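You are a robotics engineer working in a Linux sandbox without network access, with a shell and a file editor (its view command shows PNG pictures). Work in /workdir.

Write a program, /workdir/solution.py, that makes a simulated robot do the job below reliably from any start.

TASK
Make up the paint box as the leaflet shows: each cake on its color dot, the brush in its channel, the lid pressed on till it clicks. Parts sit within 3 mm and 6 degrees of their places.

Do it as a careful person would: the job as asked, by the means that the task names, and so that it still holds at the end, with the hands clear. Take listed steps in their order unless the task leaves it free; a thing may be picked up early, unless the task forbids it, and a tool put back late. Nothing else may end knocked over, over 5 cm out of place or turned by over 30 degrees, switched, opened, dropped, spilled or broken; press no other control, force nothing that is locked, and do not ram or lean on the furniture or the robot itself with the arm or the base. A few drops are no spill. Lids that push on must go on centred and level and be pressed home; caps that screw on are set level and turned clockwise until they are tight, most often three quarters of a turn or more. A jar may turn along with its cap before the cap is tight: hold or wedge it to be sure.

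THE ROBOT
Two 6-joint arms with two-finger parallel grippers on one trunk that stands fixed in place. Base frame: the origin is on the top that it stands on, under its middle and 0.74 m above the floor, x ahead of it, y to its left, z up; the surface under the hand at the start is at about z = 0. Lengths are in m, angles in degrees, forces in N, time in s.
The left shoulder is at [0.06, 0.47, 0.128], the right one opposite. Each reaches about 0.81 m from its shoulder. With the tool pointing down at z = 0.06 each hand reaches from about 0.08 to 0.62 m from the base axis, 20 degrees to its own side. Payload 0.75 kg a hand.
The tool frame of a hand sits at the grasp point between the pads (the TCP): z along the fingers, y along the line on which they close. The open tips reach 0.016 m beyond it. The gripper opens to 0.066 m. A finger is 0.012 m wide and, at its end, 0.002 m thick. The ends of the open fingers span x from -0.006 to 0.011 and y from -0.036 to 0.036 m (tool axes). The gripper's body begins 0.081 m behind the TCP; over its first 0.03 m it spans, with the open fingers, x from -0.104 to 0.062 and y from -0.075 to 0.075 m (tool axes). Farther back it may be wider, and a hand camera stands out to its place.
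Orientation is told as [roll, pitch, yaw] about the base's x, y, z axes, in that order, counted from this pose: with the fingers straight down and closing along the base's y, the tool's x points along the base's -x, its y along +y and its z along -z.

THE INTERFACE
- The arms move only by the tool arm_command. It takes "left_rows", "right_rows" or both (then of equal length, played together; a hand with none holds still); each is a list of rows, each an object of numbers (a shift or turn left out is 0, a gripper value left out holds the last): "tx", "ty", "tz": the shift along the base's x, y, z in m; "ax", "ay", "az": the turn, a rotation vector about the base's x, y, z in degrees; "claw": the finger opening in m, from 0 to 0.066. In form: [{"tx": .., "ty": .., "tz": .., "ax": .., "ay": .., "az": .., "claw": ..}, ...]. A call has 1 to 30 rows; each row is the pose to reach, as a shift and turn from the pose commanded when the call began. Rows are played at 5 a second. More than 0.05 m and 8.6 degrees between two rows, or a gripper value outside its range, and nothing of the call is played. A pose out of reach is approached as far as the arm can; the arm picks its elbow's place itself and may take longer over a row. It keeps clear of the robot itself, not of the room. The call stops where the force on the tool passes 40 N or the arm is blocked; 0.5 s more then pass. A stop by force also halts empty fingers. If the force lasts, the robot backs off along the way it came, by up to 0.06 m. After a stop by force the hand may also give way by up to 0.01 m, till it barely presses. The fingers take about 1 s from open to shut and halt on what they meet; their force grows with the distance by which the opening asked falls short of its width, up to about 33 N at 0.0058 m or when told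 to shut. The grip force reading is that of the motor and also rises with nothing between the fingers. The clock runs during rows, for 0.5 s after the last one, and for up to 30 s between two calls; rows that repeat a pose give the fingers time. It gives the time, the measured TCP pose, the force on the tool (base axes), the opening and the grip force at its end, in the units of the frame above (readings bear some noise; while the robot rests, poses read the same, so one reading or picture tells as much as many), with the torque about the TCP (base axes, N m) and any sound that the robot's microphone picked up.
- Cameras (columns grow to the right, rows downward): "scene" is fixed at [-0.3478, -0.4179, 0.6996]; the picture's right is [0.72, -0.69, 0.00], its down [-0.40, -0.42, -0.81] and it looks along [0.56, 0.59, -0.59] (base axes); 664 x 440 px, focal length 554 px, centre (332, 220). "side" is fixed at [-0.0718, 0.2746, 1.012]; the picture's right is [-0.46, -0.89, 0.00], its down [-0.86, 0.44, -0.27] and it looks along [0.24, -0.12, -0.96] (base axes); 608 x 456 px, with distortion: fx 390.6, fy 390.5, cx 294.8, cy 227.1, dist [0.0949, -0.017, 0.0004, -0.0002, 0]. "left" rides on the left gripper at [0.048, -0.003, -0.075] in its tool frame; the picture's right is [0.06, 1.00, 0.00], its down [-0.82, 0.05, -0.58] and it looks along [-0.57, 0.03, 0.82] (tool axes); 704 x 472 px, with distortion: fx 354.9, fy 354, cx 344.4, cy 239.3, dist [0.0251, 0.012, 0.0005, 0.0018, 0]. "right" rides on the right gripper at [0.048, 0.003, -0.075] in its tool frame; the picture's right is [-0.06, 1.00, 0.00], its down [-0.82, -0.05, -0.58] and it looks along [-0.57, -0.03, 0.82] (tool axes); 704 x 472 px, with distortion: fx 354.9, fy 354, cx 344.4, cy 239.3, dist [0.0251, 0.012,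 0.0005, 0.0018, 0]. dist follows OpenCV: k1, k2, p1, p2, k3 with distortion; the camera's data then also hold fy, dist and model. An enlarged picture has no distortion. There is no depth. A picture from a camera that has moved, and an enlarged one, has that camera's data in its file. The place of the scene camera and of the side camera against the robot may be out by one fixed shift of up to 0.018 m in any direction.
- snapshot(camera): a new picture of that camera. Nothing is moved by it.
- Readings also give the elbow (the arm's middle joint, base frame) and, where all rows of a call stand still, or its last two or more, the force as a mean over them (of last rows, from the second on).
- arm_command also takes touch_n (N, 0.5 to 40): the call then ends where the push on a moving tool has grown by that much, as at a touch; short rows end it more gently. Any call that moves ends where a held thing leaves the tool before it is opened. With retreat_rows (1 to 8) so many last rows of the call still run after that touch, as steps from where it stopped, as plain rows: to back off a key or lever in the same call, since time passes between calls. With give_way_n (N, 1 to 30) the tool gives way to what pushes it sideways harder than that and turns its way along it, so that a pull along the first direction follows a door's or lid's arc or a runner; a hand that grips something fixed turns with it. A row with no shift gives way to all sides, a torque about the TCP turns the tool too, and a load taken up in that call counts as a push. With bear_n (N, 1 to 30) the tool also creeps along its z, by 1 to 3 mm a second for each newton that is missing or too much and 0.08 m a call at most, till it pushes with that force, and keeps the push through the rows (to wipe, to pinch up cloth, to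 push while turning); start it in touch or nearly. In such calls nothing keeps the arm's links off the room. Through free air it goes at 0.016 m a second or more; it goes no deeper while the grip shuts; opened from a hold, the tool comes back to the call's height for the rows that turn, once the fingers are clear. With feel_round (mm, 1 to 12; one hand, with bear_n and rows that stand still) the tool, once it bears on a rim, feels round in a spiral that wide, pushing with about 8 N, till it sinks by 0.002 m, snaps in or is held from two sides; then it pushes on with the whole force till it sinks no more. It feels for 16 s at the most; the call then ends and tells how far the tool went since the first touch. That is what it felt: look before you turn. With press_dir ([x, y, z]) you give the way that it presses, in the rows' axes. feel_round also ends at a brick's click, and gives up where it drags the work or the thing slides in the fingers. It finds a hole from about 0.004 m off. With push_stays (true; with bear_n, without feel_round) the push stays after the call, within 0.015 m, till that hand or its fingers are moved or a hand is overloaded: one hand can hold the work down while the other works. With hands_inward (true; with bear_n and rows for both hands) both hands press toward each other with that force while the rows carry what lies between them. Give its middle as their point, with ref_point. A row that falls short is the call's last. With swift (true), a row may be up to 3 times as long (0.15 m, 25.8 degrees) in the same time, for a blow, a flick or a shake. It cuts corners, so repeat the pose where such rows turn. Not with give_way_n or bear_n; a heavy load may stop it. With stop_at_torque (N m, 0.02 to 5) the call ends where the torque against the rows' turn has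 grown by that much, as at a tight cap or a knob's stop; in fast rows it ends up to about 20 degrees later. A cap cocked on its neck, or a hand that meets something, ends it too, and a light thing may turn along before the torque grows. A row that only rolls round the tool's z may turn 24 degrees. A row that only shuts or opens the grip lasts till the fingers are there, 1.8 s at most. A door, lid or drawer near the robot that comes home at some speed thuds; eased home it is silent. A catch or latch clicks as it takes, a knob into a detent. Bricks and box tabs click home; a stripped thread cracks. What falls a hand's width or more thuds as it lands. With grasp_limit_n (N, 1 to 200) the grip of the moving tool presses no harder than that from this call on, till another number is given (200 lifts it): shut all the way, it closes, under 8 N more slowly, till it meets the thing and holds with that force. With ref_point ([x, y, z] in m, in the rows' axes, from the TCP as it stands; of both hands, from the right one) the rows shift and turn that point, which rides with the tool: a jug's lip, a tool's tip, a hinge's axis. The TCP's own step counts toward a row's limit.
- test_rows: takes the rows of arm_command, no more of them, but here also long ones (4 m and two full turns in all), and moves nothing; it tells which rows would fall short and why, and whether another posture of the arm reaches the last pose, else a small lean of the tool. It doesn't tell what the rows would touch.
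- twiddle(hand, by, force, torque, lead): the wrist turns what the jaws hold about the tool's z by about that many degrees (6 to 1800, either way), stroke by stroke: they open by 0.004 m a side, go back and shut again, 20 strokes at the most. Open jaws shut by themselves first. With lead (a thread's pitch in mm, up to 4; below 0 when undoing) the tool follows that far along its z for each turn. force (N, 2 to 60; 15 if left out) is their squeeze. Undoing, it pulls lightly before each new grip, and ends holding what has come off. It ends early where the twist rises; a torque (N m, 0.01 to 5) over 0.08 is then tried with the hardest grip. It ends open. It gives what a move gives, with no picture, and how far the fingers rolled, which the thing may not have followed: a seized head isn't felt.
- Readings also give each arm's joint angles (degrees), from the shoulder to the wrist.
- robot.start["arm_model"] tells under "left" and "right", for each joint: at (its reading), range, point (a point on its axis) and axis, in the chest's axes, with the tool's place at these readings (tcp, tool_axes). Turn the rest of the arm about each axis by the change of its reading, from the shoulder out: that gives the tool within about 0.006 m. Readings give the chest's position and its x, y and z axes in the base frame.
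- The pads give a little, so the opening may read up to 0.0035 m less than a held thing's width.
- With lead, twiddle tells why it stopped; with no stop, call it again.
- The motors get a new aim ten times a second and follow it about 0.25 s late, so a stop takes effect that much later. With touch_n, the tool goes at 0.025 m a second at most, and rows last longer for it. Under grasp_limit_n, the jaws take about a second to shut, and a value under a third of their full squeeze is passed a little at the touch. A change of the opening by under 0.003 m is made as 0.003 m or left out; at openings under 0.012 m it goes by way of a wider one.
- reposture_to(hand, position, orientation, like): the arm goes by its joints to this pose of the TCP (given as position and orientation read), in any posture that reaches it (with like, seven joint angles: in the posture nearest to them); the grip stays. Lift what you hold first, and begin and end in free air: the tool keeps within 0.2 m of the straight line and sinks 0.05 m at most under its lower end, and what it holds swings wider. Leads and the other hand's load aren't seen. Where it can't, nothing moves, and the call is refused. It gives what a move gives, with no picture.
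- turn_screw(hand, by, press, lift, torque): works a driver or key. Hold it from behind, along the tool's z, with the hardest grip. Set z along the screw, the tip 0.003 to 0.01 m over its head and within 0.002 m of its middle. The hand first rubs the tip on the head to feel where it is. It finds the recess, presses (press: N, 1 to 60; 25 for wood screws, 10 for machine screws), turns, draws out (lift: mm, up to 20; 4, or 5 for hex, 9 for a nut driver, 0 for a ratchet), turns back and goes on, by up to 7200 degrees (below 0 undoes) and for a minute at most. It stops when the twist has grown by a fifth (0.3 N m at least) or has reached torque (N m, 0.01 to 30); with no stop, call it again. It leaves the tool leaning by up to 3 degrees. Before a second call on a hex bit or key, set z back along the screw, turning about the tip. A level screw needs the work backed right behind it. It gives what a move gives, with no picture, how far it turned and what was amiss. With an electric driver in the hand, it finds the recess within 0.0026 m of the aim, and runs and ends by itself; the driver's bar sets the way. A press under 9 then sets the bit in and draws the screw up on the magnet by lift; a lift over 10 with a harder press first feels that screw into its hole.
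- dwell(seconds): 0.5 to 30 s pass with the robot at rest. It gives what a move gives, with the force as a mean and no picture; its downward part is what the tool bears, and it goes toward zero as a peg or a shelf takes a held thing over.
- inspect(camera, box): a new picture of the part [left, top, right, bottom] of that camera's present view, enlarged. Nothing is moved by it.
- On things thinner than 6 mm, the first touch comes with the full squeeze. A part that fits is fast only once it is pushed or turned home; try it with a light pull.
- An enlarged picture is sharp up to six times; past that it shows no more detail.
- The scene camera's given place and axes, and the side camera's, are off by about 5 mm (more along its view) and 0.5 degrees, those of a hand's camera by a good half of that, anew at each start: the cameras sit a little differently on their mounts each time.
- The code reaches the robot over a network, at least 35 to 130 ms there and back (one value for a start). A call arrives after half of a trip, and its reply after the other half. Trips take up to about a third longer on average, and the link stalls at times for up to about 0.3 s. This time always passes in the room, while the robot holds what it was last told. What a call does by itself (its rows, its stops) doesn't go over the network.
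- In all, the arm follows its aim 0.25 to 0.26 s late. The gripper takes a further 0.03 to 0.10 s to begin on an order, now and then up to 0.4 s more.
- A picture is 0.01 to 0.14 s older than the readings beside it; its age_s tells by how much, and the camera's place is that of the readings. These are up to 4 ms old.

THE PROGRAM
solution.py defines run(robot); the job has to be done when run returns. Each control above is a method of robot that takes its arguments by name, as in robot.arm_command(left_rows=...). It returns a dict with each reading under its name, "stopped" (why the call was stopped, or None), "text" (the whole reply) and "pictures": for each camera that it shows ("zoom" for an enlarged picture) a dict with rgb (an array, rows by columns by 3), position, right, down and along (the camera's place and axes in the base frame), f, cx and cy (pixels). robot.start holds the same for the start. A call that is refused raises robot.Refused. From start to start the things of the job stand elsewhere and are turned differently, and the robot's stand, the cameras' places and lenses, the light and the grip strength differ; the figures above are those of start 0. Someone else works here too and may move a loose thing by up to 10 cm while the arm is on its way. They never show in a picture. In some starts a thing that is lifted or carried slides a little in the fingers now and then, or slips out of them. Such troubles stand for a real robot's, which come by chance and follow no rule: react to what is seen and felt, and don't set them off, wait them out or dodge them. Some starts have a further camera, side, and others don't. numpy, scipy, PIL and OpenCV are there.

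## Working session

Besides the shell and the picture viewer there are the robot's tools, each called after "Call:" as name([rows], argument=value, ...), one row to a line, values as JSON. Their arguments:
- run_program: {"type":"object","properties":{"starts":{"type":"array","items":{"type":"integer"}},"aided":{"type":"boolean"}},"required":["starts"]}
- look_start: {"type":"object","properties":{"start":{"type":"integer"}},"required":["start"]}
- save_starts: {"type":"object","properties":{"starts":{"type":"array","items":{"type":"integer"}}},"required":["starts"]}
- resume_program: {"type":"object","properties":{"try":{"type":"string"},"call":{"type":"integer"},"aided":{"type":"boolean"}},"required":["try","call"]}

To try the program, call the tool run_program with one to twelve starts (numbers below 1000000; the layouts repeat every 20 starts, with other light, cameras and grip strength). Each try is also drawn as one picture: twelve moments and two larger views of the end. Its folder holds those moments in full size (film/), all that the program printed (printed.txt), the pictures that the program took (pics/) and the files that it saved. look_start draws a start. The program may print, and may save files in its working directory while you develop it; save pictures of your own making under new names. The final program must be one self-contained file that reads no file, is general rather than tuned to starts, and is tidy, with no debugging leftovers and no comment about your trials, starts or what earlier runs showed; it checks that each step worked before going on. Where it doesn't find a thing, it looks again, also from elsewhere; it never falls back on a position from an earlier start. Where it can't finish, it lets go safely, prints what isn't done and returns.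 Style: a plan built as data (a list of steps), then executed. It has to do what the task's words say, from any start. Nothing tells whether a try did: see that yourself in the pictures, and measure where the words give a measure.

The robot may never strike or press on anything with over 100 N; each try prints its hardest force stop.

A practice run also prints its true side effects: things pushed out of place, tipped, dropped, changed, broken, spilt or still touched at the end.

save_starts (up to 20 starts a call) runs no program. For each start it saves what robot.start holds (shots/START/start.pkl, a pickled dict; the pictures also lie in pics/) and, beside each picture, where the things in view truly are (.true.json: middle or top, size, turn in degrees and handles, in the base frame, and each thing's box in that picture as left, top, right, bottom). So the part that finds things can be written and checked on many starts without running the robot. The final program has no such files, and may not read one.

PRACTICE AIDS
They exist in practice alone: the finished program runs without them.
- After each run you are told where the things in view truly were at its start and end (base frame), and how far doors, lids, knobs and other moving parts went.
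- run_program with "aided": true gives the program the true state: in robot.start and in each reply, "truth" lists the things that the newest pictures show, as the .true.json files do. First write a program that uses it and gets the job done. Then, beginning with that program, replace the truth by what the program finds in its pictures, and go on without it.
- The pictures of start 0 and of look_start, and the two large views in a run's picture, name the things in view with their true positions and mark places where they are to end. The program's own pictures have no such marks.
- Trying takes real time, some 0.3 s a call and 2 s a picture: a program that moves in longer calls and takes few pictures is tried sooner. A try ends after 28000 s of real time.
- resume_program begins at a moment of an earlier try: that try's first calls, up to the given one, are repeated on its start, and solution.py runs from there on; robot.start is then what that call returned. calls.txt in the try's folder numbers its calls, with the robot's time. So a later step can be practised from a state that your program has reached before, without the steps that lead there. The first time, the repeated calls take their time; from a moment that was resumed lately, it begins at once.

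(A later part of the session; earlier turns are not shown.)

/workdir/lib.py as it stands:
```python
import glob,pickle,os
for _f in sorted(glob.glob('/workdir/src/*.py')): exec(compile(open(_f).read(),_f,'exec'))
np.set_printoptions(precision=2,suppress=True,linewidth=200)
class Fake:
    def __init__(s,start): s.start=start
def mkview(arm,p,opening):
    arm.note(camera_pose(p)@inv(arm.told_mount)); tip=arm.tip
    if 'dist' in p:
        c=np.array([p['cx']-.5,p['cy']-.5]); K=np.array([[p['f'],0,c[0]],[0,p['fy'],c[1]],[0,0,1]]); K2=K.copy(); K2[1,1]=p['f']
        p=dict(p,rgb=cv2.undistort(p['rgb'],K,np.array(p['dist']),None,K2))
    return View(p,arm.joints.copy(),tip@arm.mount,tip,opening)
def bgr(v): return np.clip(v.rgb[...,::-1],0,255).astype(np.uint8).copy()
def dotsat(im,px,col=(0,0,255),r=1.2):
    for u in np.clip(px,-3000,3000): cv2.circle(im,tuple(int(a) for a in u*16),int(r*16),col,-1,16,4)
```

```bash
cd /workdir && cat ds.py plot.py mont.py x5.py; ls runs; ls runs/016_start22 | head -20; cat runs/016_start22/log.txt | grep -v inch | cut -c1-170 | sed -n 1,140p
```

```text
exec(open('/workdir/lib.py').read())
from mont import mont
def load(run):
    d=pickle.load(open(run+'/log.pkl','rb'))
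    fs=sorted(glob.glob(run+'/pics/*_zoom.png'),key=lambda f:int(f.split('/')[-1].split('_')[0]))
    for i,(e,f) in enumerate(zip(d['log'],fs)): e['file']=f; e['i']=i
    if len(fs)!=len(d['log']): print('count mismatch',run,len(fs),len(d['log']))
    arms={}
    for n in d['cal']:
        a=Arm(Fake(d['start']),n); a.mount,a.offsets,a.case=d['cal'][n][:3]
        if len(d['cal'][n])>3: a.base=d['cal'][n][3]
        arms[n]=a
    return d,arms
def view(e,arms=None):
    p=dict(e['pic'],rgb=cv2.imread(e['file'])[...,::-1])
    if arms is None: v=View(p,e['joints'],e['eye'],e['tip'],e['opening'])
    else:
        a=arms[e['h']]; tip=a.tip_at(e['joints']); v=View(p,e['joints'],tip@a.mount,tip,e['opening'])
    v.n=e['n']; v.i=e['i']; return v
RUNS=['runs/005_start20']+sorted(glob.glob('runs/006_*'))
def truth_of(e,arm,d):
    """true cake centres in this arm's frame, by colour (matched to the start list)"""
    T0=[t for t in d['start']['truth'] if t['name']=='paint cake']
    cy=[t for t in d['start']['truth'] if t['name']=='paint brush'][0]['centre'][1]*1000
    M=arm.case@inv(frame((272,cy,9)))
    now=[t for t in (e['truth'] or []) if t['name']=='paint cake']
    out={}
    for c,t in zip(COLOURS,T0):
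        if any(norm(np.subtract(u['centre'],t['centre']))<0.002 for u in now): out[c]=(carry(M,np.array(t['centre'])*1000),t)
    return out
def ortho(v,pose,xr,yr,k=5,z=0):
    """rows = x, cols = y of the pose's frame"""
    ys=np.arange(yr[0],yr[1],1/k); xs=np.arange(xr[0],xr[1],1/k)
    P=np.stack([*np.meshgrid(xs,ys,indexing='ij'),np.full((len(xs),len(ys)),z)],-1)
    px=v.project(carry(pose,P)); im=np.clip(v.sample(px),0,255).astype(np.uint8)[...,::-1].copy()
    im[((px<0)|(px>v.size-1)).any(-1)]=0
    return im
def ticks(im,xr,yr,k=5,step=10):
    for y in range(int(np.ceil(yr[0]/step))*step,int(yr[1]),step):
        u=int((y-yr[0])*k); cv2.line(im,(u,0),(u,8),(0,0,0)); cv2.putText(im,str(y),(u+2,18),0,.35,(0,0,0))
    for x in range(int(np.ceil(xr[0]/5))*5,int(xr[1]),5):
        u=int((x-xr[0])*k); cv2.line(im,(0,u),(8,u),(0,0,0)); cv2.putText(im,str(x),(10,u+3),0,.35,(0,0,0))
    return im
import numpy as np,cv2
def panel(series,w=420,h=260,title='',lines=True):
    im=np.full((h,w,3),255,np.uint8)
    xs=np.concatenate([s[0] for s in series]); ys=np.concatenate([s[1] for s in series])
    x0,x1,y0,y1=xs.min(),xs.max(),ys.min(),ys.max()
    P=lambda x,y:(int(40+(x-x0)/(x1-x0+1e-9)*(w-50)),int(h-20-(y-y0)/(y1-y0+1e-9)*(h-40)))
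    if y0<0<y1: cv2.line(im,P(x0,0),P(x1,0),(200,200,200))
    for s,c in zip(series,[(200,0,0),(0,0,220),(0,150,0),(0,0,0)]):
        pts=[P(x,y) for x,y in zip(*s[:2])]
        for i,p in enumerate(pts):
            cv2.circle(im,p,2,c,-1)
            if lines and i: cv2.line(im,pts[i-1],p,c,1,16)
    for t,p in ((title,(45,12)),('%.2f'%y1,(0,24)),('%.2f'%y0,(0,h-20)),('%.2f'%x0,(40,h-5)),('%.2f'%x1,(w-50,h-5))): cv2.putText(im,t,p,0,.4,(0,0,0),1,16)
    return im
def grid(ims,n,path):
    while len(ims)%n: ims.append(ims[0]*0+255)
    cv2.imwrite(path,np.vstack([np.hstack(ims[i:i+n]) for i in range(0,len(ims),n)]))
import cv2,sys,numpy as np
def mont(files,out,cols=3,size=(664,440),label=True):
    ims=[]
    for f in files:
        im=cv2.imread(f) if isinstance(f,str) else f
        im=cv2.resize(im,size,interpolation=cv2.INTER_AREA if im.shape[1]>size[0] else cv2.INTER_CUBIC)
        if label and isinstance(f,str): cv2.putText(im,f.split('/')[-1][:-4],(3,14),0,0.5,(0,255,255),1)
        ims.append(im)
    while len(ims)%cols: ims.append(ims[0]*0)
    cv2.imwrite(out,np.vstack([np.hstack(ims[i:i+cols]) for i in range(0,len(ims),cols)]))
if __name__=='__main__':
    cols=int(sys.argv[2]); w=int(sys.argv[3])
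    mont(sys.argv[4:],sys.argv[1],cols,(w,w*2//3))
def run(robot):
    robot=Spy(robot); b=Bench(robot); watch(b)
    try:
        arm=b.arms[0 if robot.start['truth'] is None or [t for t in robot.start['truth'] if t['name']=='paint brush'][0]['centre'][1]>0 else 1]
        b.calibrate(arm); cy=b.case[1,3]; s=arm.side
        for name,p,z in (('brush',np.array([202,cy,22]),22),('lid',np.array([363,cy,26]),26)):
            for k,pose in enumerate([viewing(p,130,0,Y*-10*(name=='lid')),viewing(p+Y*s*70,70,0),hand_pose(p+Z*45,-90*s,X*-s*10),hand_pose(p+Z*20,-90*s)]):
                TAG[0]=f'{name}{k}'
                if not arm.allows(pose): say('no',TAG[0]); continue
                travel(arm,pose,b.boxes(),hold=2); arm.look()
                if k==0:
                    for y in (-90,90): arm.look(p+Y*y*(1 if name=='brush' else 1.2),45)
        b.park(arm)
    except Exception: say(traceback.format_exc()); print(traceback.format_exc()[-600:])
    finally: dump(robot,cal=cal_of(b))
002_start4
003_start4
004_start1
004_start4
005_start20
006_start22
006_start23
006_start25
006_start26
006_start27
006_start28
006_start29
006_start31
006_start32
006_start33
006_start34
006_start36
007_start22
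008_start22
008_start23
009_start22
010_start22
011_start22
012_start22
013_start22
014_start22
015_start22
016_start22
017_start20
017_start22
017_start26
017_start27
calls.txt
film
film.png
log.pkl
log.txt
pics
printed.txt
solution.py
  17|  7 left calibrated 0.97 0.34
  18|  7    [test_rows] every row is in reach
  21|  8    [test_rows] every row is in reach
  24|  9    [test_rows] every row is in reach
  27| 10    [test_rows] every row is in reach
  30| 11    [test_rows] every row is in reach
  47| 19 right calibrated 0.99 0.27
  48| 19    [test_rows] every row is in reach
  51| 20    [test_rows] every row is in reach
  54| 21    [test_rows] every row is in reach
  57| 22    [test_rows] every row is in reach
  59| 23 found ['black', 'blue', 'brown', 'green', 'orange', 'pink', 'purple', 'red', 'teal', 'white', 'yellow']
  59| 23 white left [268.54 348.67 5.60]
  60| 23    [test_rows] every row is in reach
  62| 23    [test_rows] every row is in reach
  63| 23    [test_rows] every row is in reach
  65| 24   see white [268.76 348.45 6.61] tilt 0.16 score 0.94
  66| 24    [test_rows] every row is in reach
  67| 24    [test_rows] every row is in reach
  69| 25   see white [268.74 348.43 6.82] tilt 0.24 score 0.99
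  72| 25   grasp off [0.56 -1.13 1.05 -0.95 -1.68 -0.13] lean 0.16 axis 0
  73| 25   held 30.00
  75| 26   grip [-0.99 0.05 -1.33] [0.04 0.05 0.25 -0.00 -0.01 0.00] 0.45
  76| 26    [test_rows] every row is in reach
  79| 27   grip [-0.80 0.04 -1.61] [0.18 -0.02 -0.28 -0.00 -0.03 0.00] 0.96
  79| 27   case [0.09 -0.12 0.04 -0.01 -0.02 0.06] 0.86
  79| 27   hover [-1.00 1.00] [2.00 4.68 15.32]
  84| 27   near [2.95 2.35 5.91]
  85| 27   dipped [2.99 3.08 -3.64] [0.60 1.50 3.80]
  86| 27   slid [0.59 -0.41 -5.17] [0.70 0.00 1.30]
  87| 27   slid [0.33 -0.80 -5.17] [-0.50 0.50 2.30]
  88| 27   slid [-0.89 -2.37 -5.24] [0.30 0.90 1.00]
  91| 28   case [-0.76 -0.24 -0.06 -0.01 -0.01 0.00] 0.83
  91| 28   SEATED? white [-0.37 0.39 0.14 -0.01 -0.00 0.04] 1.00
  91| 28 yellow right [216.33 -241.97 6.50]
  92| 28    [test_rows] every row is in reach
  94| 28    [test_rows] every row is in reach
  95| 28    [test_rows] every row is in reach
  97| 29   see yellow [216.71 -241.76 16.09] tilt 0.05 score 0.83
  98| 29    [test_rows] every row is in reach
  99| 29    [test_rows] every row is in reach
 101| 30   see yellow [216.65 -241.75 15.98] tilt 0.05 score 0.94
 104| 30   grasp off [0.33 0.43 -0.74 1.52 -1.02 -0.25] lean 0.04 axis 0
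 105| 30   held 30.00
 107| 31   grip [-0.42 0.19 1.20] [-0.01 0.19 0.97 -0.03 -0.04 0.05] 0.99
 108| 31    [test_rows] every row is in reach
 108| 31   set down [314.74 -29.69 15.50] lean 1.35 tilt 0.00
 109| 31    [test_rows] every row is in reach
 112| 32   grip [-0.44 0.13 1.67] [-0.02 -0.06 0.47 -0.01 -0.06 0.02] 1.00
 117| 32 yellow left [314.17 -29.63 15.33]
 118| 32    [test_rows] every row is in reach
 120| 32    [test_rows] every row is in reach
 121| 32    [test_rows] every row is in reach
 123| 33   see yellow [313.79 -30.65 17.95] tilt 0.29 score 1.00
 124| 33    [test_rows] every row is in reach
 125| 33    [test_rows] every row is in reach
 127| 34   see yellow [314.01 -30.57 16.87] tilt 0.32 score 0.99
 132| 34   grasp off [1.68 0.60 -1.31 -1.13 0.53 0.22] lean 0.03 axis 0
 133| 34   held 30.00
 135| 35   grip [-1.68 -0.03 2.52] [-0.02 -0.03 1.66 0.02 -0.05 -0.02] 0.86
 136| 35    [test_rows] every row is in reach
 139| 36   grip [-1.96 -0.02 2.91] [-0.28 0.01 0.40 0.01 -0.01 -0.03] 0.85
 139| 36   case [0.16 0.18 0.22 -0.02 -0.03 0.16] 0.78
 139| 36   hover [-1.00 1.00] [-0.32 4.49 14.51]
 145| 36   near [2.22 2.80 7.04]
 146| 36   dipped [2.25 1.20 -5.35] [0.10 0.00 0.00]
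 147| 36   slid [1.18 -0.15 -6.36] [1.60 -2.90 3.50]
 148| 36   slid [0.87 -0.42 -6.22] [1.80 -2.80 1.60]
 149| 36   slid [-0.09 -1.45 -6.24] [1.70 -2.50 3.00]
 152| 37   case [-1.19 0.48 -0.01 -0.01 -0.01 -0.03] 0.88
 152| 37   SEATED? yellow [-0.31 -0.10 0.10 -0.01 -0.00 0.12] 1.00
 152| 37 orange left [316.20 187.25 15.70]
 153| 37    [test_rows] every row is in reach
 154| 37    [test_rows] every row is in reach
 156| 38   see orange [316.06 187.45 16.03] tilt 0.35 score 1.02
 157| 38    [test_rows] every row is in reach
 158| 38    [test_rows] every row is in reach
 160| 39   see orange [316.18 187.42 16.05] tilt 0.36 score 1.03
 164| 39   grasp off [1.05 -0.51 0.86 -1.23 -1.22 -0.12] lean 0.01 axis 0
 165| 39   held 30.00
 167| 40   grip [-0.98 0.02 -0.82] [-0.02 0.02 0.55 0.03 -0.05 -0.04] 0.99
 168| 40    [test_rows] every row is in reach
 171| 41   grip [-1.18 0.02 -0.53] [-0.20 0.00 0.29 0.02 -0.01 -0.03] 1.00
 171| 41   case [0.18 -0.14 -0.11 -0.03 -0.02 0.20] 0.78
 171| 41   hover [1.00 1.00] [3.63 3.65 14.43]
 173| 41   near [3.07 3.14 4.50]
 174| 41   dipped [2.72 3.16 -4.17] [-2.00 2.10 -0.20]
 175| 41   slid [0.63 -0.26 -5.64] [-1.00 -1.30 2.30]
 176| 41   slid [-0.02 -0.22 -5.65] [-2.40 -0.50 1.60]
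 179| 42   case [0.60 0.58 -0.07 0.01 -0.02 -0.14] 0.83
 179| 42   SEATED? orange [0.21 0.11 0.06 -0.01 -0.00 -0.25] 0.92
 179| 42 red right [274.19 -309.87 14.00]
 180| 42    [test_rows] every row is in reach
 182| 42    [test_rows] every row is in reach
 183| 42    [test_rows] every row is in reach
 185| 43   see red [275.13 -309.17 14.21] tilt 0.11 score 0.74
 186| 43    [test_rows] every row is in reach
 187| 43    [test_rows] every row is in reach
 189| 44   see red [275.08 -309.11 14.07] tilt 0.23 score 1.02
 193| 44   grasp off [0.99 0.80 0.50 1.36 -1.31 -0.17] lean 0.14 axis 0
 194| 44   held 30.00
 196| 45   grip [-1.44 0.03 -0.78] [-0.22 0.03 0.26 -0.02 -0.04 0.03] 1.00
 197| 45    [test_rows] every row is in reach
 200| 46   grip [-1.44 0.04 -0.77] [-0.00 0.01 0.00 -0.01 -0.01 0.02] 0.90
 200| 46   case [0.08 -0.13 -0.32 -0.01 0.01 0.13] 0.96
 200| 46   hover [1.00 -1.00] [2.00 2.29 14.07]
 202| 46   near [2.12 3.00 6.39]
 203| 46   dipped [3.31 1.67 -5.63] [-0.60 -1.00 -0.50]
 204| 46   slid [2.37 1.12 -5.98] [2.50 6.60 5.50]
 205| 46   slid [0.86 -0.80 -6.47] [-1.60 -1.40 0.90]
 206| 46   slid [-0.05 -1.39 -6.55] [1.40 5.40 3.10]
 209| 47   case [0.26 -2.52 -0.24 0.00 0.01 -0.30] 0.89
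 209| 47   SEATED? red [0.04 -0.41 0.08 0.01 -0.00 -0.13] 1.00
 209| 47 black left [348.40 286.71 6.00]
 210| 47    [test_rows] every row is in reach
 212| 47    [test_rows] every row is in reach
 213| 47    [test_rows] every row is in reach
 215| 48   see black [348.28 286.94 6.18] tilt 0.23 score 0.83
 216| 48    [test_rows] every row is in reach
 217| 48    [test_rows] every row is in reach
 218| 48    [test_rows] every row is in reach
 220| 49   see black [347.72 286.74 8.36] tilt 0.12 score 0.66
 224| 49   grasp off [0.94 -0.58 -1.09 -0.74 -0.84 0.10] lean 4.88 axis 0
 225| 49   held 30.00
 227| 50   grip [-0.24 0.13 2.59] [0.66 0.13 1.60 -0.03 0.01 0.06] 0.92
 228| 50    [test_rows] every row is in reach
 228| 50   set down [314.76 30.31 15.50] lean 3.74 tilt 0.00
 229| 50    [test_rows] every row is in reach
 232| 51   grip [-0.25 0.16 2.68] [-0.01 0.03 0.09 -0.02 -0.05 0.03] 0.88
 239| 51 black right [316.19 30.14 16.44]
 240| 51    [test_rows] every row is in reach
 242| 51    [test_rows] every row is in reach
 243| 51    [test_rows] every row is in reach
 245| 52   see black [316.17 30.06 13.30] tilt 0.02 score 1.03
 246| 52    [test_rows] every row is in reach
 247| 52    [test_rows] every row is in reach
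 249| 53   see black [316.07 30.05 13.80] tilt 0.03 score 1.02
 253| 53   grasp off [0.04 0.11 1.27 0.73 -0.36 0.19] lean 0.02 axis 0
 254| 53   held 30.00
 256| 54   grip [0.22 0.01 -1.83] [0.25 0.01 -0.06 -0.01 -0.05 0.01] 0.98
```

View /workdir/start0/pics/000_scene.png

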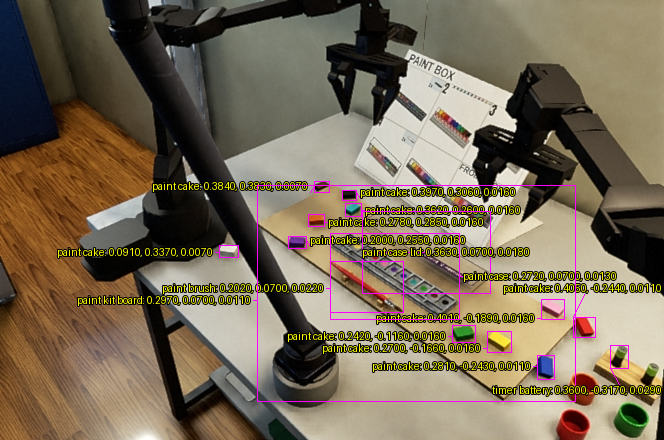

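```bash
cd /workdir && cat runs/016_start22/log.txt | grep -v inch | grep -v "every row is in" | cut -c1-150 | sed -n 96,330p | grep -v "see \|held 30"
```

```text
 266| 55   slid [-1.38 -1.29 -5.12] [1.70 0.90 1.90]
 269| 56   case [-1.73 -2.30 -0.06 0.02 0.01 -0.61] 0.99
 269| 56   SEATED? black [0.49 -0.02 -0.04 -0.01 0.00 -0.15] 1.00
 269| 56 brown left [355.44 154.18 13.91]
 282| 58   grasp off [-1.10 0.89 0.04 -0.32 -0.49 -0.64] lean 0.01 axis 0
 285| 59   grip [0.94 0.10 -0.40] [-0.23 0.10 0.10 -0.01 -0.06 0.02] 1.00
 286| 59   set down [314.76 30.31 15.50] lean 0.91 tilt 0.00
 290| 60   grip [0.50 0.07 0.89] [-0.44 -0.03 1.29 0.00 10.01 -0.00] 0.85
 297| 60 brown right [314.48 30.69 16.45]
 312| 62   grasp off [1.51 2.25 4.72 0.84 -0.18 0.03] lean 0.02 axis 0
 315| 63   grip [-1.50 0.02 -5.09] [-0.00 0.02 0.17 -0.03 -0.05 0.05] 1.00
 318| 63   set down [258.65 -269.67 16.26] lean 5.22 tilt 5.00
 322| 64   grip [-1.51 0.02 -5.17] [-0.01 -0.00 -0.08 -0.02 -0.04 0.04] 0.98
 326| 64 brown right [257.34 -270.08 16.54]
 337| 66   grasp off [0.43 1.30 -0.83 1.42 -0.91 0.02] lean 0.02 axis 0
 340| 67   grip [-0.49 0.07 0.59] [-0.08 0.07 0.30 -0.04 -0.03 0.08] 0.98
 344| 68   grip [-0.58 0.06 0.74] [-0.08 -0.02 0.15 -0.02 -0.01 0.04] 0.94
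 344| 68   case [0.07 -0.11 0.04 -0.01 0.02 0.06] 0.92
 344| 68   hover [1.00 -1.00] [3.26 2.85 16.51]
 348| 68   near [2.92 1.72 3.88]
 349| 68   dipped [2.32 2.78 -6.19] [0.50 0.10 -1.00]
 350| 68   slid [1.07 2.41 -6.28] [-0.20 3.30 3.10]
 351| 68   slid [0.61 2.07 -6.22] [-0.90 2.80 1.50]
 352| 68   slid [-0.06 1.62 -6.40] [-1.60 1.90 0.90]
 355| 69   case [0.26 -1.49 -0.05 -0.01 0.00 0.10] 1.00
 355| 69   SEATED? brown [0.06 -0.10 0.11 0.01 -0.00 -0.54] 1.00
 355| 69 green right [344.22 -281.21 7.53]
 367| 72 TROUBLE the green cake wasn't at its place any more
 369| 72 green right [340.87 -207.09 6.56]
 380| 74   grasp off [0.55 0.65 0.38 1.01 -0.81 -0.07] lean 0.07 axis 0
 383| 75   grip [0.55 0.04 -0.21] [0.73 0.04 0.69 -0.04 -0.03 0.08] 0.99
 388| 76   grip [0.61 0.01 -0.30] [0.06 -0.04 -0.09 -0.02 -0.01 0.03] 0.90
 388| 76   case [-0.04 0.21 0.09 0.01 0.01 0.05] 0.94
 388| 76   hover [1.00 -1.00] [4.87 0.89 14.85]
 391| 76   near [2.17 2.36 3.41]
 392| 76   dipped [2.31 3.43 -4.62] [-0.80 -1.70 -1.30]
 393| 76   slid [-0.59 -0.08 -6.55] [-1.40 1.00 -0.10]
 396| 77   case [-0.24 -2.56 -0.17 0.01 0.01 -0.10] 0.99
 396| 77   SEATED? green [0.59 -0.35 0.04 0.01 0.00 -0.17] 0.96
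 396| 77 teal left [417.18 258.75 11.88]
 420| 79   grasp off [0.04 -0.70 0.61 -0.58 -0.33 0.00] lean 10.97 axis 1
 421| 79   held 19.00
 423| 80   grip [0.22 0.11 1.84] [0.86 0.11 1.09 -0.00 -0.00 0.01] 0.99
 424| 80    [test_rows] left hand would fall short: row 1, 2, 3 (row 1: joint 6 at its end (1 is at the shoulder); short by 0.05 m and 61.0 degrees; a
 425| 80   set down [330.84 250.30 17.93] lean 20.45 tilt 10.00
 429| 81   grip [0.32 0.06 1.71] [0.09 -0.06 -0.13 -0.00 -0.00 0.01] 1.00
 433| 81 teal left [329.95 250.58 18.38]
 444| 83   grasp off [-1.11 -0.43 -0.73 -0.75 -0.79 -0.32] lean 0.13 axis 0
 447| 84   grip [0.87 0.08 0.19] [-0.24 0.08 -0.07 0.01 -0.07 -0.02] 1.00
 448| 84   set down [314.76 30.31 15.50] lean 1.12 tilt 0.00
 452| 85   grip [0.96 0.09 -0.22] [0.09 0.02 -0.41 0.02 -0.06 -0.03] 0.93
 457| 85 teal right [314.98 31.24 15.40]
 471| 87   grasp off [1.31 0.66 4.66 0.84 -0.62 -0.20] lean 0.06 axis 0
 474| 88   grip [-0.93 0.03 -4.82] [0.33 0.03 0.35 -0.03 -0.04 0.06] 1.00
 476| 88   set down [278.64 -289.68 16.26] lean 4.08 tilt 5.00
 480| 89   grip [-1.00 0.04 -4.72] [-0.07 0.01 0.10 -0.04 -0.02 0.08] 1.00
 484| 89 teal right [279.35 -289.88 16.38]
 495| 91   grasp off [1.29 0.05 0.88 1.14 -1.61 0.21] lean 0.16 axis 0
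 498| 92   grip [-0.81 0.10 0.14] [0.43 0.10 1.55 -0.02 -0.06 0.03] 0.98
 502| 93   grip [-1.13 0.02 3.41] [-0.32 -0.07 3.27 -0.01 -0.01 0.01] 0.84
 502| 93   case [0.15 -0.23 0.18 -0.02 0.01 -0.04] 0.94
 502| 93   hover [1.00 -1.00] [3.69 2.99 12.55]
 506| 93   near [3.91 1.12 3.10]
 507| 93   dipped [2.54 2.87 -4.77] [-0.90 -0.20 -0.30]
 508| 93   slid [-1.06 1.27 -5.60] [-0.60 0.80 -0.20]
 509| 93   slid [-1.18 -0.66 -7.24] [1.50 3.20 1.40]
 512| 94   case [-0.27 -3.04 -0.08 0.00 0.01 -0.01] 0.98
 512| 94   SEATED? teal [0.32 -0.21 0.02 0.01 0.00 0.13] 1.00
 512| 94 blue right [172.63 -294.51 10.40]
 517| 95    [test_rows] right hand would fall short: row 1, 2 (row 1: the arm would meet the robot's body; short by 0.011 m and 6.0 degrees; no clear 
 518| 95    [test_rows] right hand would fall short: row 1, 2, 3 (row 1: joint 6 at its end (1 is at the shoulder); short by 0.023 m and 55.0 degrees;
 528| 96   grasp off [1.17 0.05 0.81 2.01 -0.21 -0.04] lean 19.83 axis 0
 531| 97   grip [-2.20 0.02 1.22] [-0.87 0.02 1.50 -0.02 0.02 0.04] 0.88
 535| 98   grip [-1.91 -0.03 0.81] [0.29 -0.05 -0.41 -0.00 -0.02 0.00] 0.78
 535| 98   case [0.26 -0.47 0.03 -0.01 0.01 0.04] 0.94
 535| 98   hover [1.00 -1.00] [3.44 3.58 14.16]
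 537| 98   near [2.44 2.59 7.14]
 538| 98   dipped [2.73 2.69 -5.09] [1.50 1.20 1.50]
 539| 98   slid [2.50 1.81 -5.28] [1.00 4.40 6.20]
 540| 98   slid [0.72 1.29 -5.89] [0.10 3.30 1.00]
 541| 98   slid [0.14 -0.36 -6.08] [-0.70 3.50 2.00]
 544| 99   case [0.22 -2.23 -0.05 -0.01 0.00 -0.13] 0.93
 544| 99   SEATED? blue [0.24 -0.35 0.10 0.00 -0.00 0.04] 1.00
 544| 99 purple left [201.32 177.45 7.54]
 558|101   grasp off [0.59 0.56 -0.28 -0.95 -0.74 -0.19] lean 0.11 axis 0
 561|102   grip [0.61 0.09 1.06] [0.58 0.09 1.28 -0.01 -0.06 0.01] 0.99
 565|103   grip [1.16 0.03 0.33] [0.55 -0.07 -0.73 -0.00 -9.99 0.00] 0.66
 565|103   case [-0.53 -0.89 0.36 -0.01 -0.04 0.17] 0.80
 565|103   hover [-1.00 1.00] [2.38 5.24 13.68]
 567|103   near [2.55 2.96 4.73]
 568|103   dipped [3.02 2.73 -3.54] [-1.70 5.50 -2.00]
 569|103   slid [0.13 0.51 -4.80] [-1.00 4.50 -0.60]
 570|103   slid [-0.15 0.19 -4.44] [-0.60 5.10 -0.90]
 571|103   slid [-1.12 -1.03 -3.62] [-2.60 5.80 -1.60]
 572|103 TROUBLE the left hand can't reach [276. -46.  57.]
 574|103 purple right [275.28 -43.32 18.43]
 595|106   grasp off [0.68 -1.19 0.13 0.66 -0.32 0.31] lean 0.05 axis 0
 598|107   grip [0.00 -0.06 -0.61] [-1.18 -0.06 -0.01 0.02 -0.04 -0.04] 0.76
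 602|108   grip [-0.07 -0.17 -0.81] [-0.07 -0.11 -0.19 0.01 -0.02 -0.01] 0.69
 602|108   case [-2.41 0.27 -0.08 -0.00 -0.00 0.12] 0.95
 602|108   hover [1.00 -1.00] [2.45 0.65 16.51]
 606|108   near [3.14 2.26 5.32]
 607|108   dipped [2.62 3.37 -4.32] [0.50 0.60 3.00]
 608|108   slid [1.91 2.26 -4.47] [1.60 4.50 6.20]
 609|108   slid [0.19 1.31 -5.37] [-2.30 1.00 1.50]
 610|108   slid [-0.10 0.67 -5.34] [-2.20 -0.80 0.50]
 613|109   case [0.04 -1.64 -0.11 -0.00 0.00 -0.02] 0.96
 613|109   SEATED? purple [0.43 -0.00 0.02 0.01 0.00 -0.48] 0.94
 613|109 pink right [388.03 -299.02 16.56]
 627|111   grasp off [0.18 -1.28 -0.36 0.01 -0.78 -0.11] lean 4.80 axis 0
 630|112   grip [0.70 -0.00 1.01] [-0.17 -0.00 0.72 -0.00 -0.05 0.02] 0.99
 634|113   grip [0.84 -0.04 0.87] [0.14 -0.04 -0.14 -0.00 -0.01 0.01] 0.68
 634|113   case [0.16 0.21 0.10 0.04 0.01 -0.04] 0.95
 634|113   hover [1.00 -1.00] [3.53 2.67 14.72]
 636|113   near [3.11 2.97 5.16]
 637|113   dipped [3.40 2.62 -4.57] [0.00 -2.70 0.90]
 638|113   slid [2.92 2.65 -4.56] [-0.10 2.30 5.70]
 639|113   slid [2.23 1.97 -4.15] [0.10 2.00 6.00]
 640|113   slid [1.93 1.38 -3.53] [-0.80 2.20 1.70]
 643|114   case [0.01 -0.00 -0.14 -0.01 0.01 0.01] 0.98
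 643|114   SEATED? pink [-0.53 0.07 -0.02 0.00 0.00 -0.16] 0.67
```

```bash
cd /workdir && ls runs/017_start20/pics | head -40; ls v | tail -40; cat runs/017_start20/log.txt | grep -v "every row"
```

```text
000_left.json
000_left.png
000_right.json
000_right.png
000_scene.json
000_scene.png
000_side.json
000_side.png
004_zoom.json
004_zoom.png
006_zoom.json
006_zoom.png
009_zoom.json
009_zoom.png
011_zoom.json
011_zoom.png
014_zoom.json
014_zoom.png
016_zoom.json
016_zoom.png
019_zoom.json
019_zoom.png
021_zoom.json
021_zoom.png
026_zoom.json
026_zoom.png
027_zoom.json
027_zoom.png
028_zoom.json
028_zoom.png
032_zoom.json
032_zoom.png
037_zoom.json
037_zoom.png
041_zoom.json
041_zoom.png
046_zoom.json
046_zoom.png
047_zoom.json
047_zoom.png
a.png
b.png
left0.png
left12.png
left18.png
left6.png
right0.png
right12.png
right18.png
right6.png
scene0.png
scene12.png
scene18.png
scene6.png
side0.png
side12.png
side18.png
side6.png
  17|  7 left calibrated 1.00 0.34
```

```bash
cd /workdir && python3 mont.py v/a.png 3 600 runs/017_start20/pics/0{26,27,28,32,37}_zoom.png runs/017_start20/pics/0{41,46,47}_zoom.png $(ls runs/017_start20/pics/*_zoom.png | tail -3); ls runs/017_start20/pics/*_zoom.png | tail -13
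```

```text
runs/017_start20/pics/021_zoom.png
runs/017_start20/pics/026_zoom.png
runs/017_start20/pics/027_zoom.png
runs/017_start20/pics/028_zoom.png
runs/017_start20/pics/032_zoom.png
runs/017_start20/pics/037_zoom.png
runs/017_start20/pics/041_zoom.png
runs/017_start20/pics/046_zoom.png
runs/017_start20/pics/047_zoom.png
runs/017_start20/pics/048_zoom.png
runs/017_start20/pics/052_zoom.png
runs/017_start20/pics/057_zoom.png
runs/017_start20/pics/061_zoom.png
```

View /workdir/v/a.png

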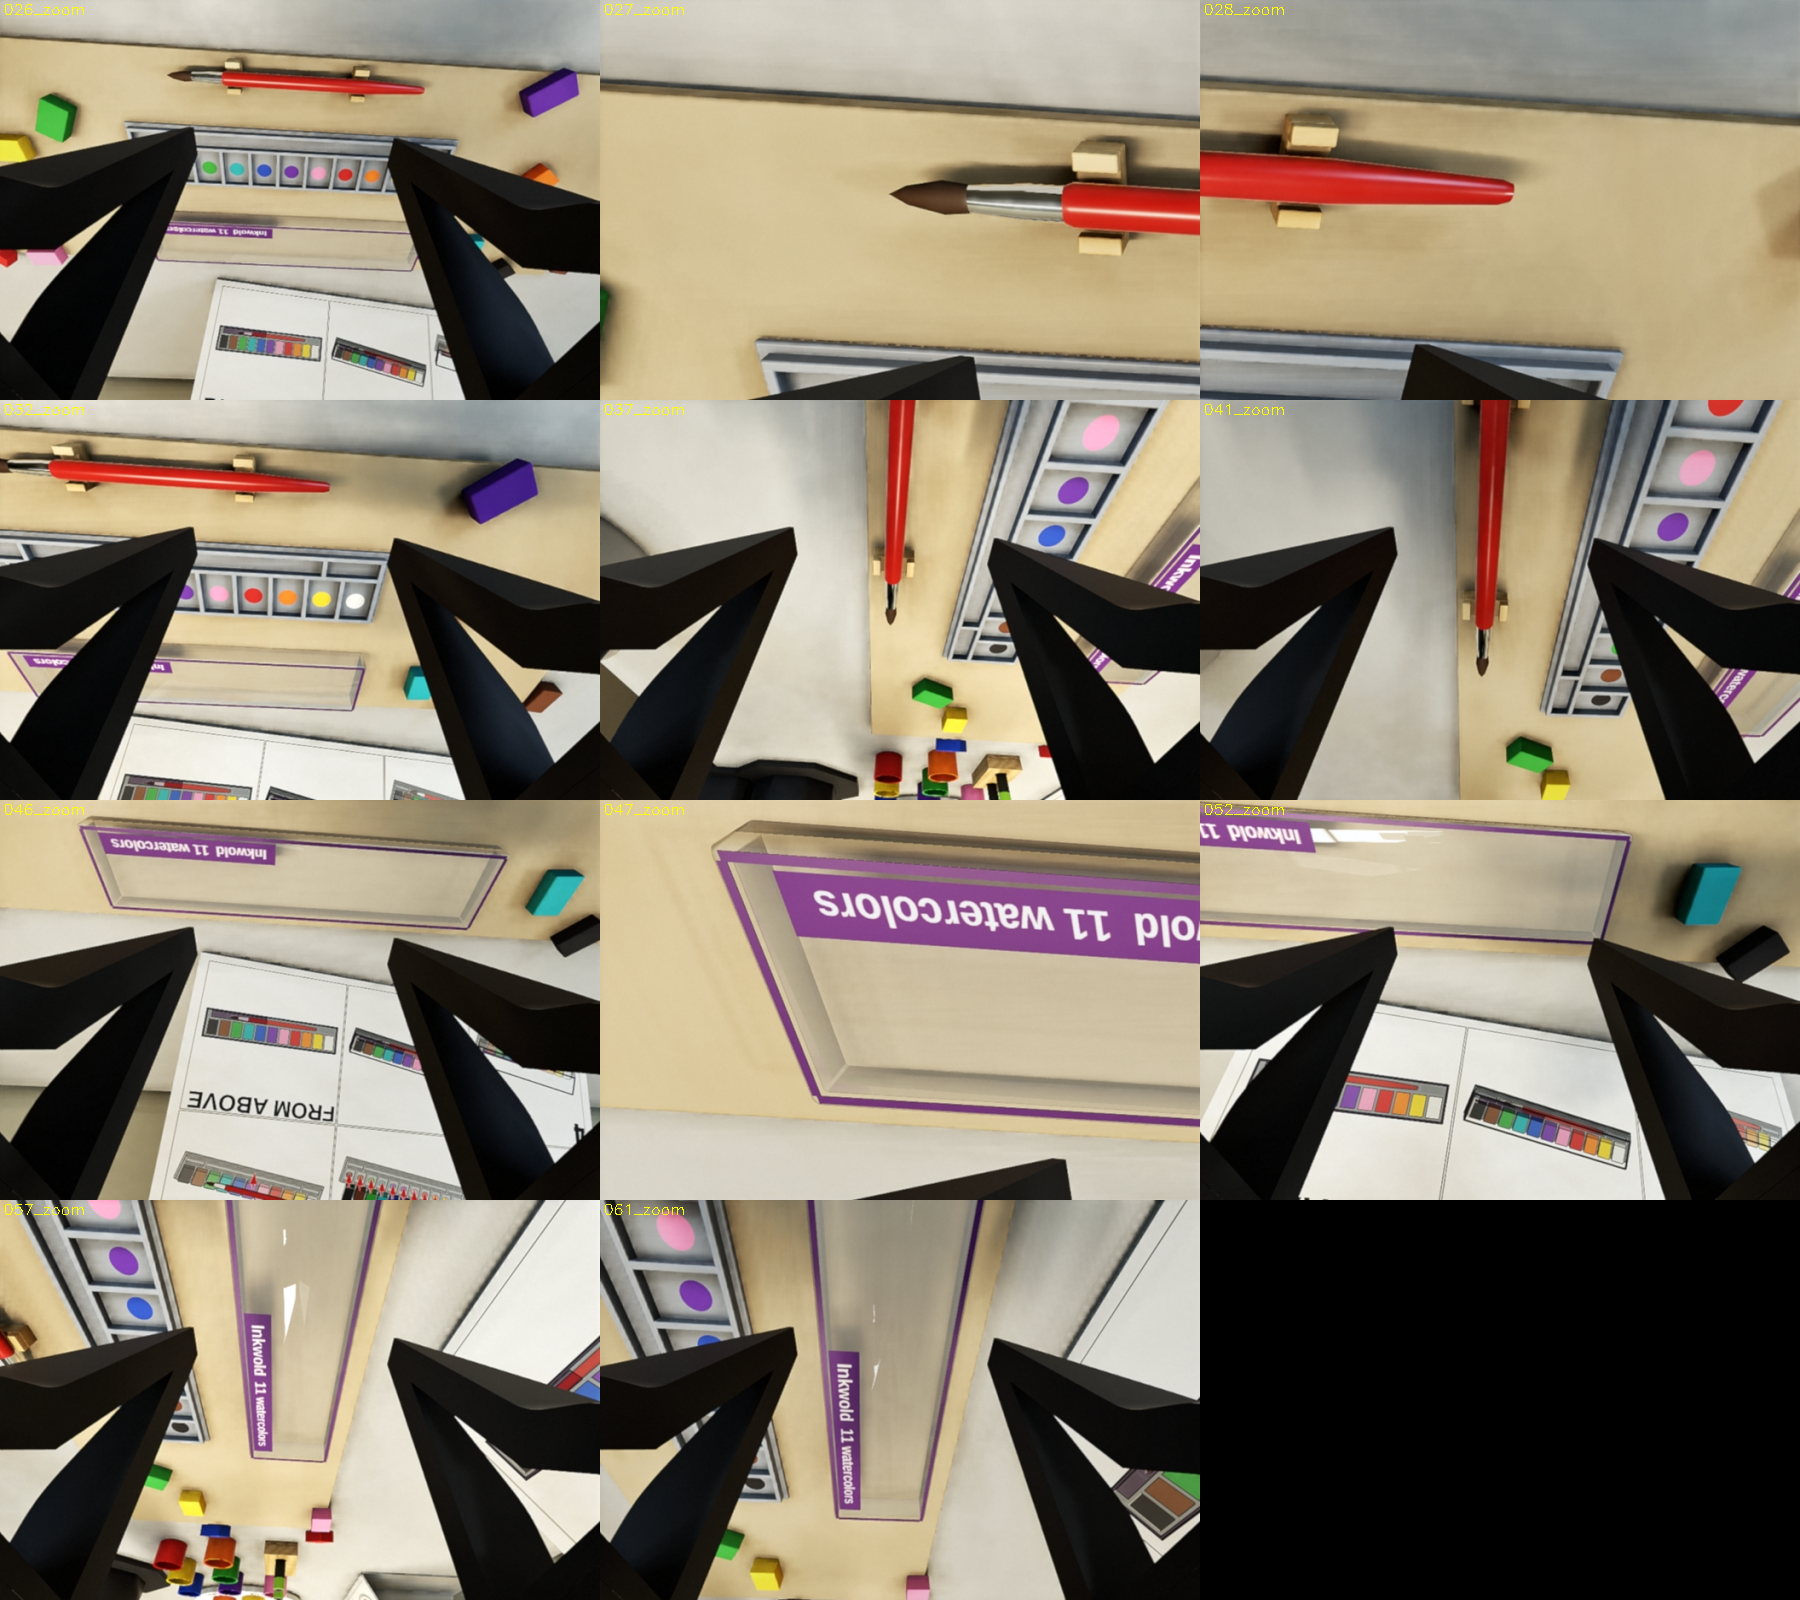

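```bash
cd /workdir && grep -n "" runs/016_start22/log.txt | awk -F'[:|]' '($2>=304 && $2<=313) || ($2>=464 && $2<=472) || ($2>=249 && $2<=254)|| ($2>=634 && $2<=641)' | cut -c1-150; sed -n '305,313p' runs/016_start22/calls.txt | cut -c1-200
```

```text
192: 249| 53   see black [316.07 30.05 13.80] tilt 0.03 score 1.02
193: 250| 53       inch [0.13 -0.78 -13.56 -0.25 -0.07 -0.16] [0.00 1.39 0.00 -0.13 -0.45 0.18]
194: 251| 53       inch [-0.68 -1.00 -5.04 0.24 -0.06 0.05] [0.00 0.52 0.00 0.00 0.06 -0.06]
195: 252| 53       inch [1.01 2.86 1.67 1.36 -0.57 -0.31] [0.00 0.00 0.00 0.11 -0.79 0.30]
196: 253| 53   grasp off [0.04 0.11 1.27 0.73 -0.36 0.19] lean 0.02 axis 0
197: 254| 53   held 30.00
243: 304| 61    [test_rows] every row is in reach
244: 305| 61    [test_rows] every row is in reach
245: 307| 62   see brown [314.33 30.75 14.02] tilt 0.02 score 0.76
246: 308| 62       inch [0.31 -0.66 -12.25 -0.05 0.14 0.13] [0.00 1.26 0.00 -0.15 -0.45 -0.11]
247: 309| 62       inch [0.30 -0.66 -7.00 0.14 0.04 0.17] [0.00 0.72 0.00 -0.15 -0.23 -0.15]
248: 310| 62       inch [1.20 1.23 -1.05 0.77 -0.29 -0.29] [0.00 0.00 0.00 -0.14 -0.43 0.32]
249: 311| 62       inch [0.02 1.71 1.00 0.84 0.03 0.08] [0.00 0.00 0.00 0.20 -0.41 -0.11]
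250: 312| 62   grasp off [1.51 2.25 4.72 0.84 -0.18 0.03] lean 0.02 axis 0
251: 313| 62   held 30.00
381: 464| 86    [test_rows] every row is in reach
382: 465| 86    [test_rows] every row is in reach
383: 467| 87   see teal [315.17 31.13 13.66] tilt 0.33 score 0.97
384: 468| 87       inch [-0.69 1.26 -10.99 0.03 -0.29 0.24] [0.00 1.13 0.00 0.32 -0.74 -0.29]
385: 469| 87       inch [-0.45 -1.17 -9.40 -0.46 -0.20 -0.08] [0.00 0.96 0.00 0.00 -0.13 0.08]
386: 470| 87       inch [0.96 -0.24 -2.69 0.34 -0.51 -0.14] [0.00 0.27 0.00 -0.26 -0.20 0.18]
387: 471| 87   grasp off [1.31 0.66 4.66 0.84 -0.62 -0.20] lean 0.06 axis 0
388: 472| 87   held 30.00
544: 634|113   grip [0.84 -0.04 0.87] [0.14 -0.04 -0.14 -0.00 -0.01 0.01] 0.68
545: 634|113   case [0.16 0.21 0.10 0.04 0.01 -0.04] 0.95
546: 634|113   hover [1.00 -1.00] [3.53 2.67 14.72]
547: 634|113       inch [0.93 -0.08 -10.72 -0.23 -0.18 0.15] [0.00 1.25 0.00 -0.18 -0.63 -0.21]
548: 635|113       inch [0.50 -0.85 -5.38 0.27 -0.32 -0.02] [0.00 0.00 0.00 -0.25 0.11 0.13]
549: 636|113   near [3.11 2.97 5.16]
550: 636|113       inch [0.51 -0.37 -11.16 0.47 -0.03 0.02] [0.00 1.30 0.00 -0.12 -0.60 -0.09]
551: 637|113   dipped [3.40 2.62 -4.57] [0.00 -2.70 0.90]
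552: 637|113       inch [4.37 -3.66 -2.43 1.07 -0.27 -0.14] [0.00 0.23 0.00 -1.56 0.00 0.75]
553: 638|113   slid [2.92 2.65 -4.56] [-0.10 2.30 5.70]
554: 638|113       inch [4.38 -4.19 -2.44 1.37 0.53 -0.03] [0.00 0.24 0.00 -1.64 0.17 0.68]
555: 639|113   slid [2.23 1.97 -4.15] [0.10 2.00 6.00]
556: 639|113       inch [4.69 -4.51 -2.85 1.98 1.33 -0.09] [0.00 0.30 0.00 -1.75 0.18 0.79]
557: 640|113   slid [1.93 1.38 -3.53] [-0.80 2.20 1.70]
305 367.2 s test_rows
306 368.5 s arm_command
307 368.6 s inspect
308 370.1 s arm_command
309 371.5 s arm_command
310 372.9 s arm_command
311 374.0 s arm_command
312 375.2 s arm_command
313 376.6 s arm_command
```

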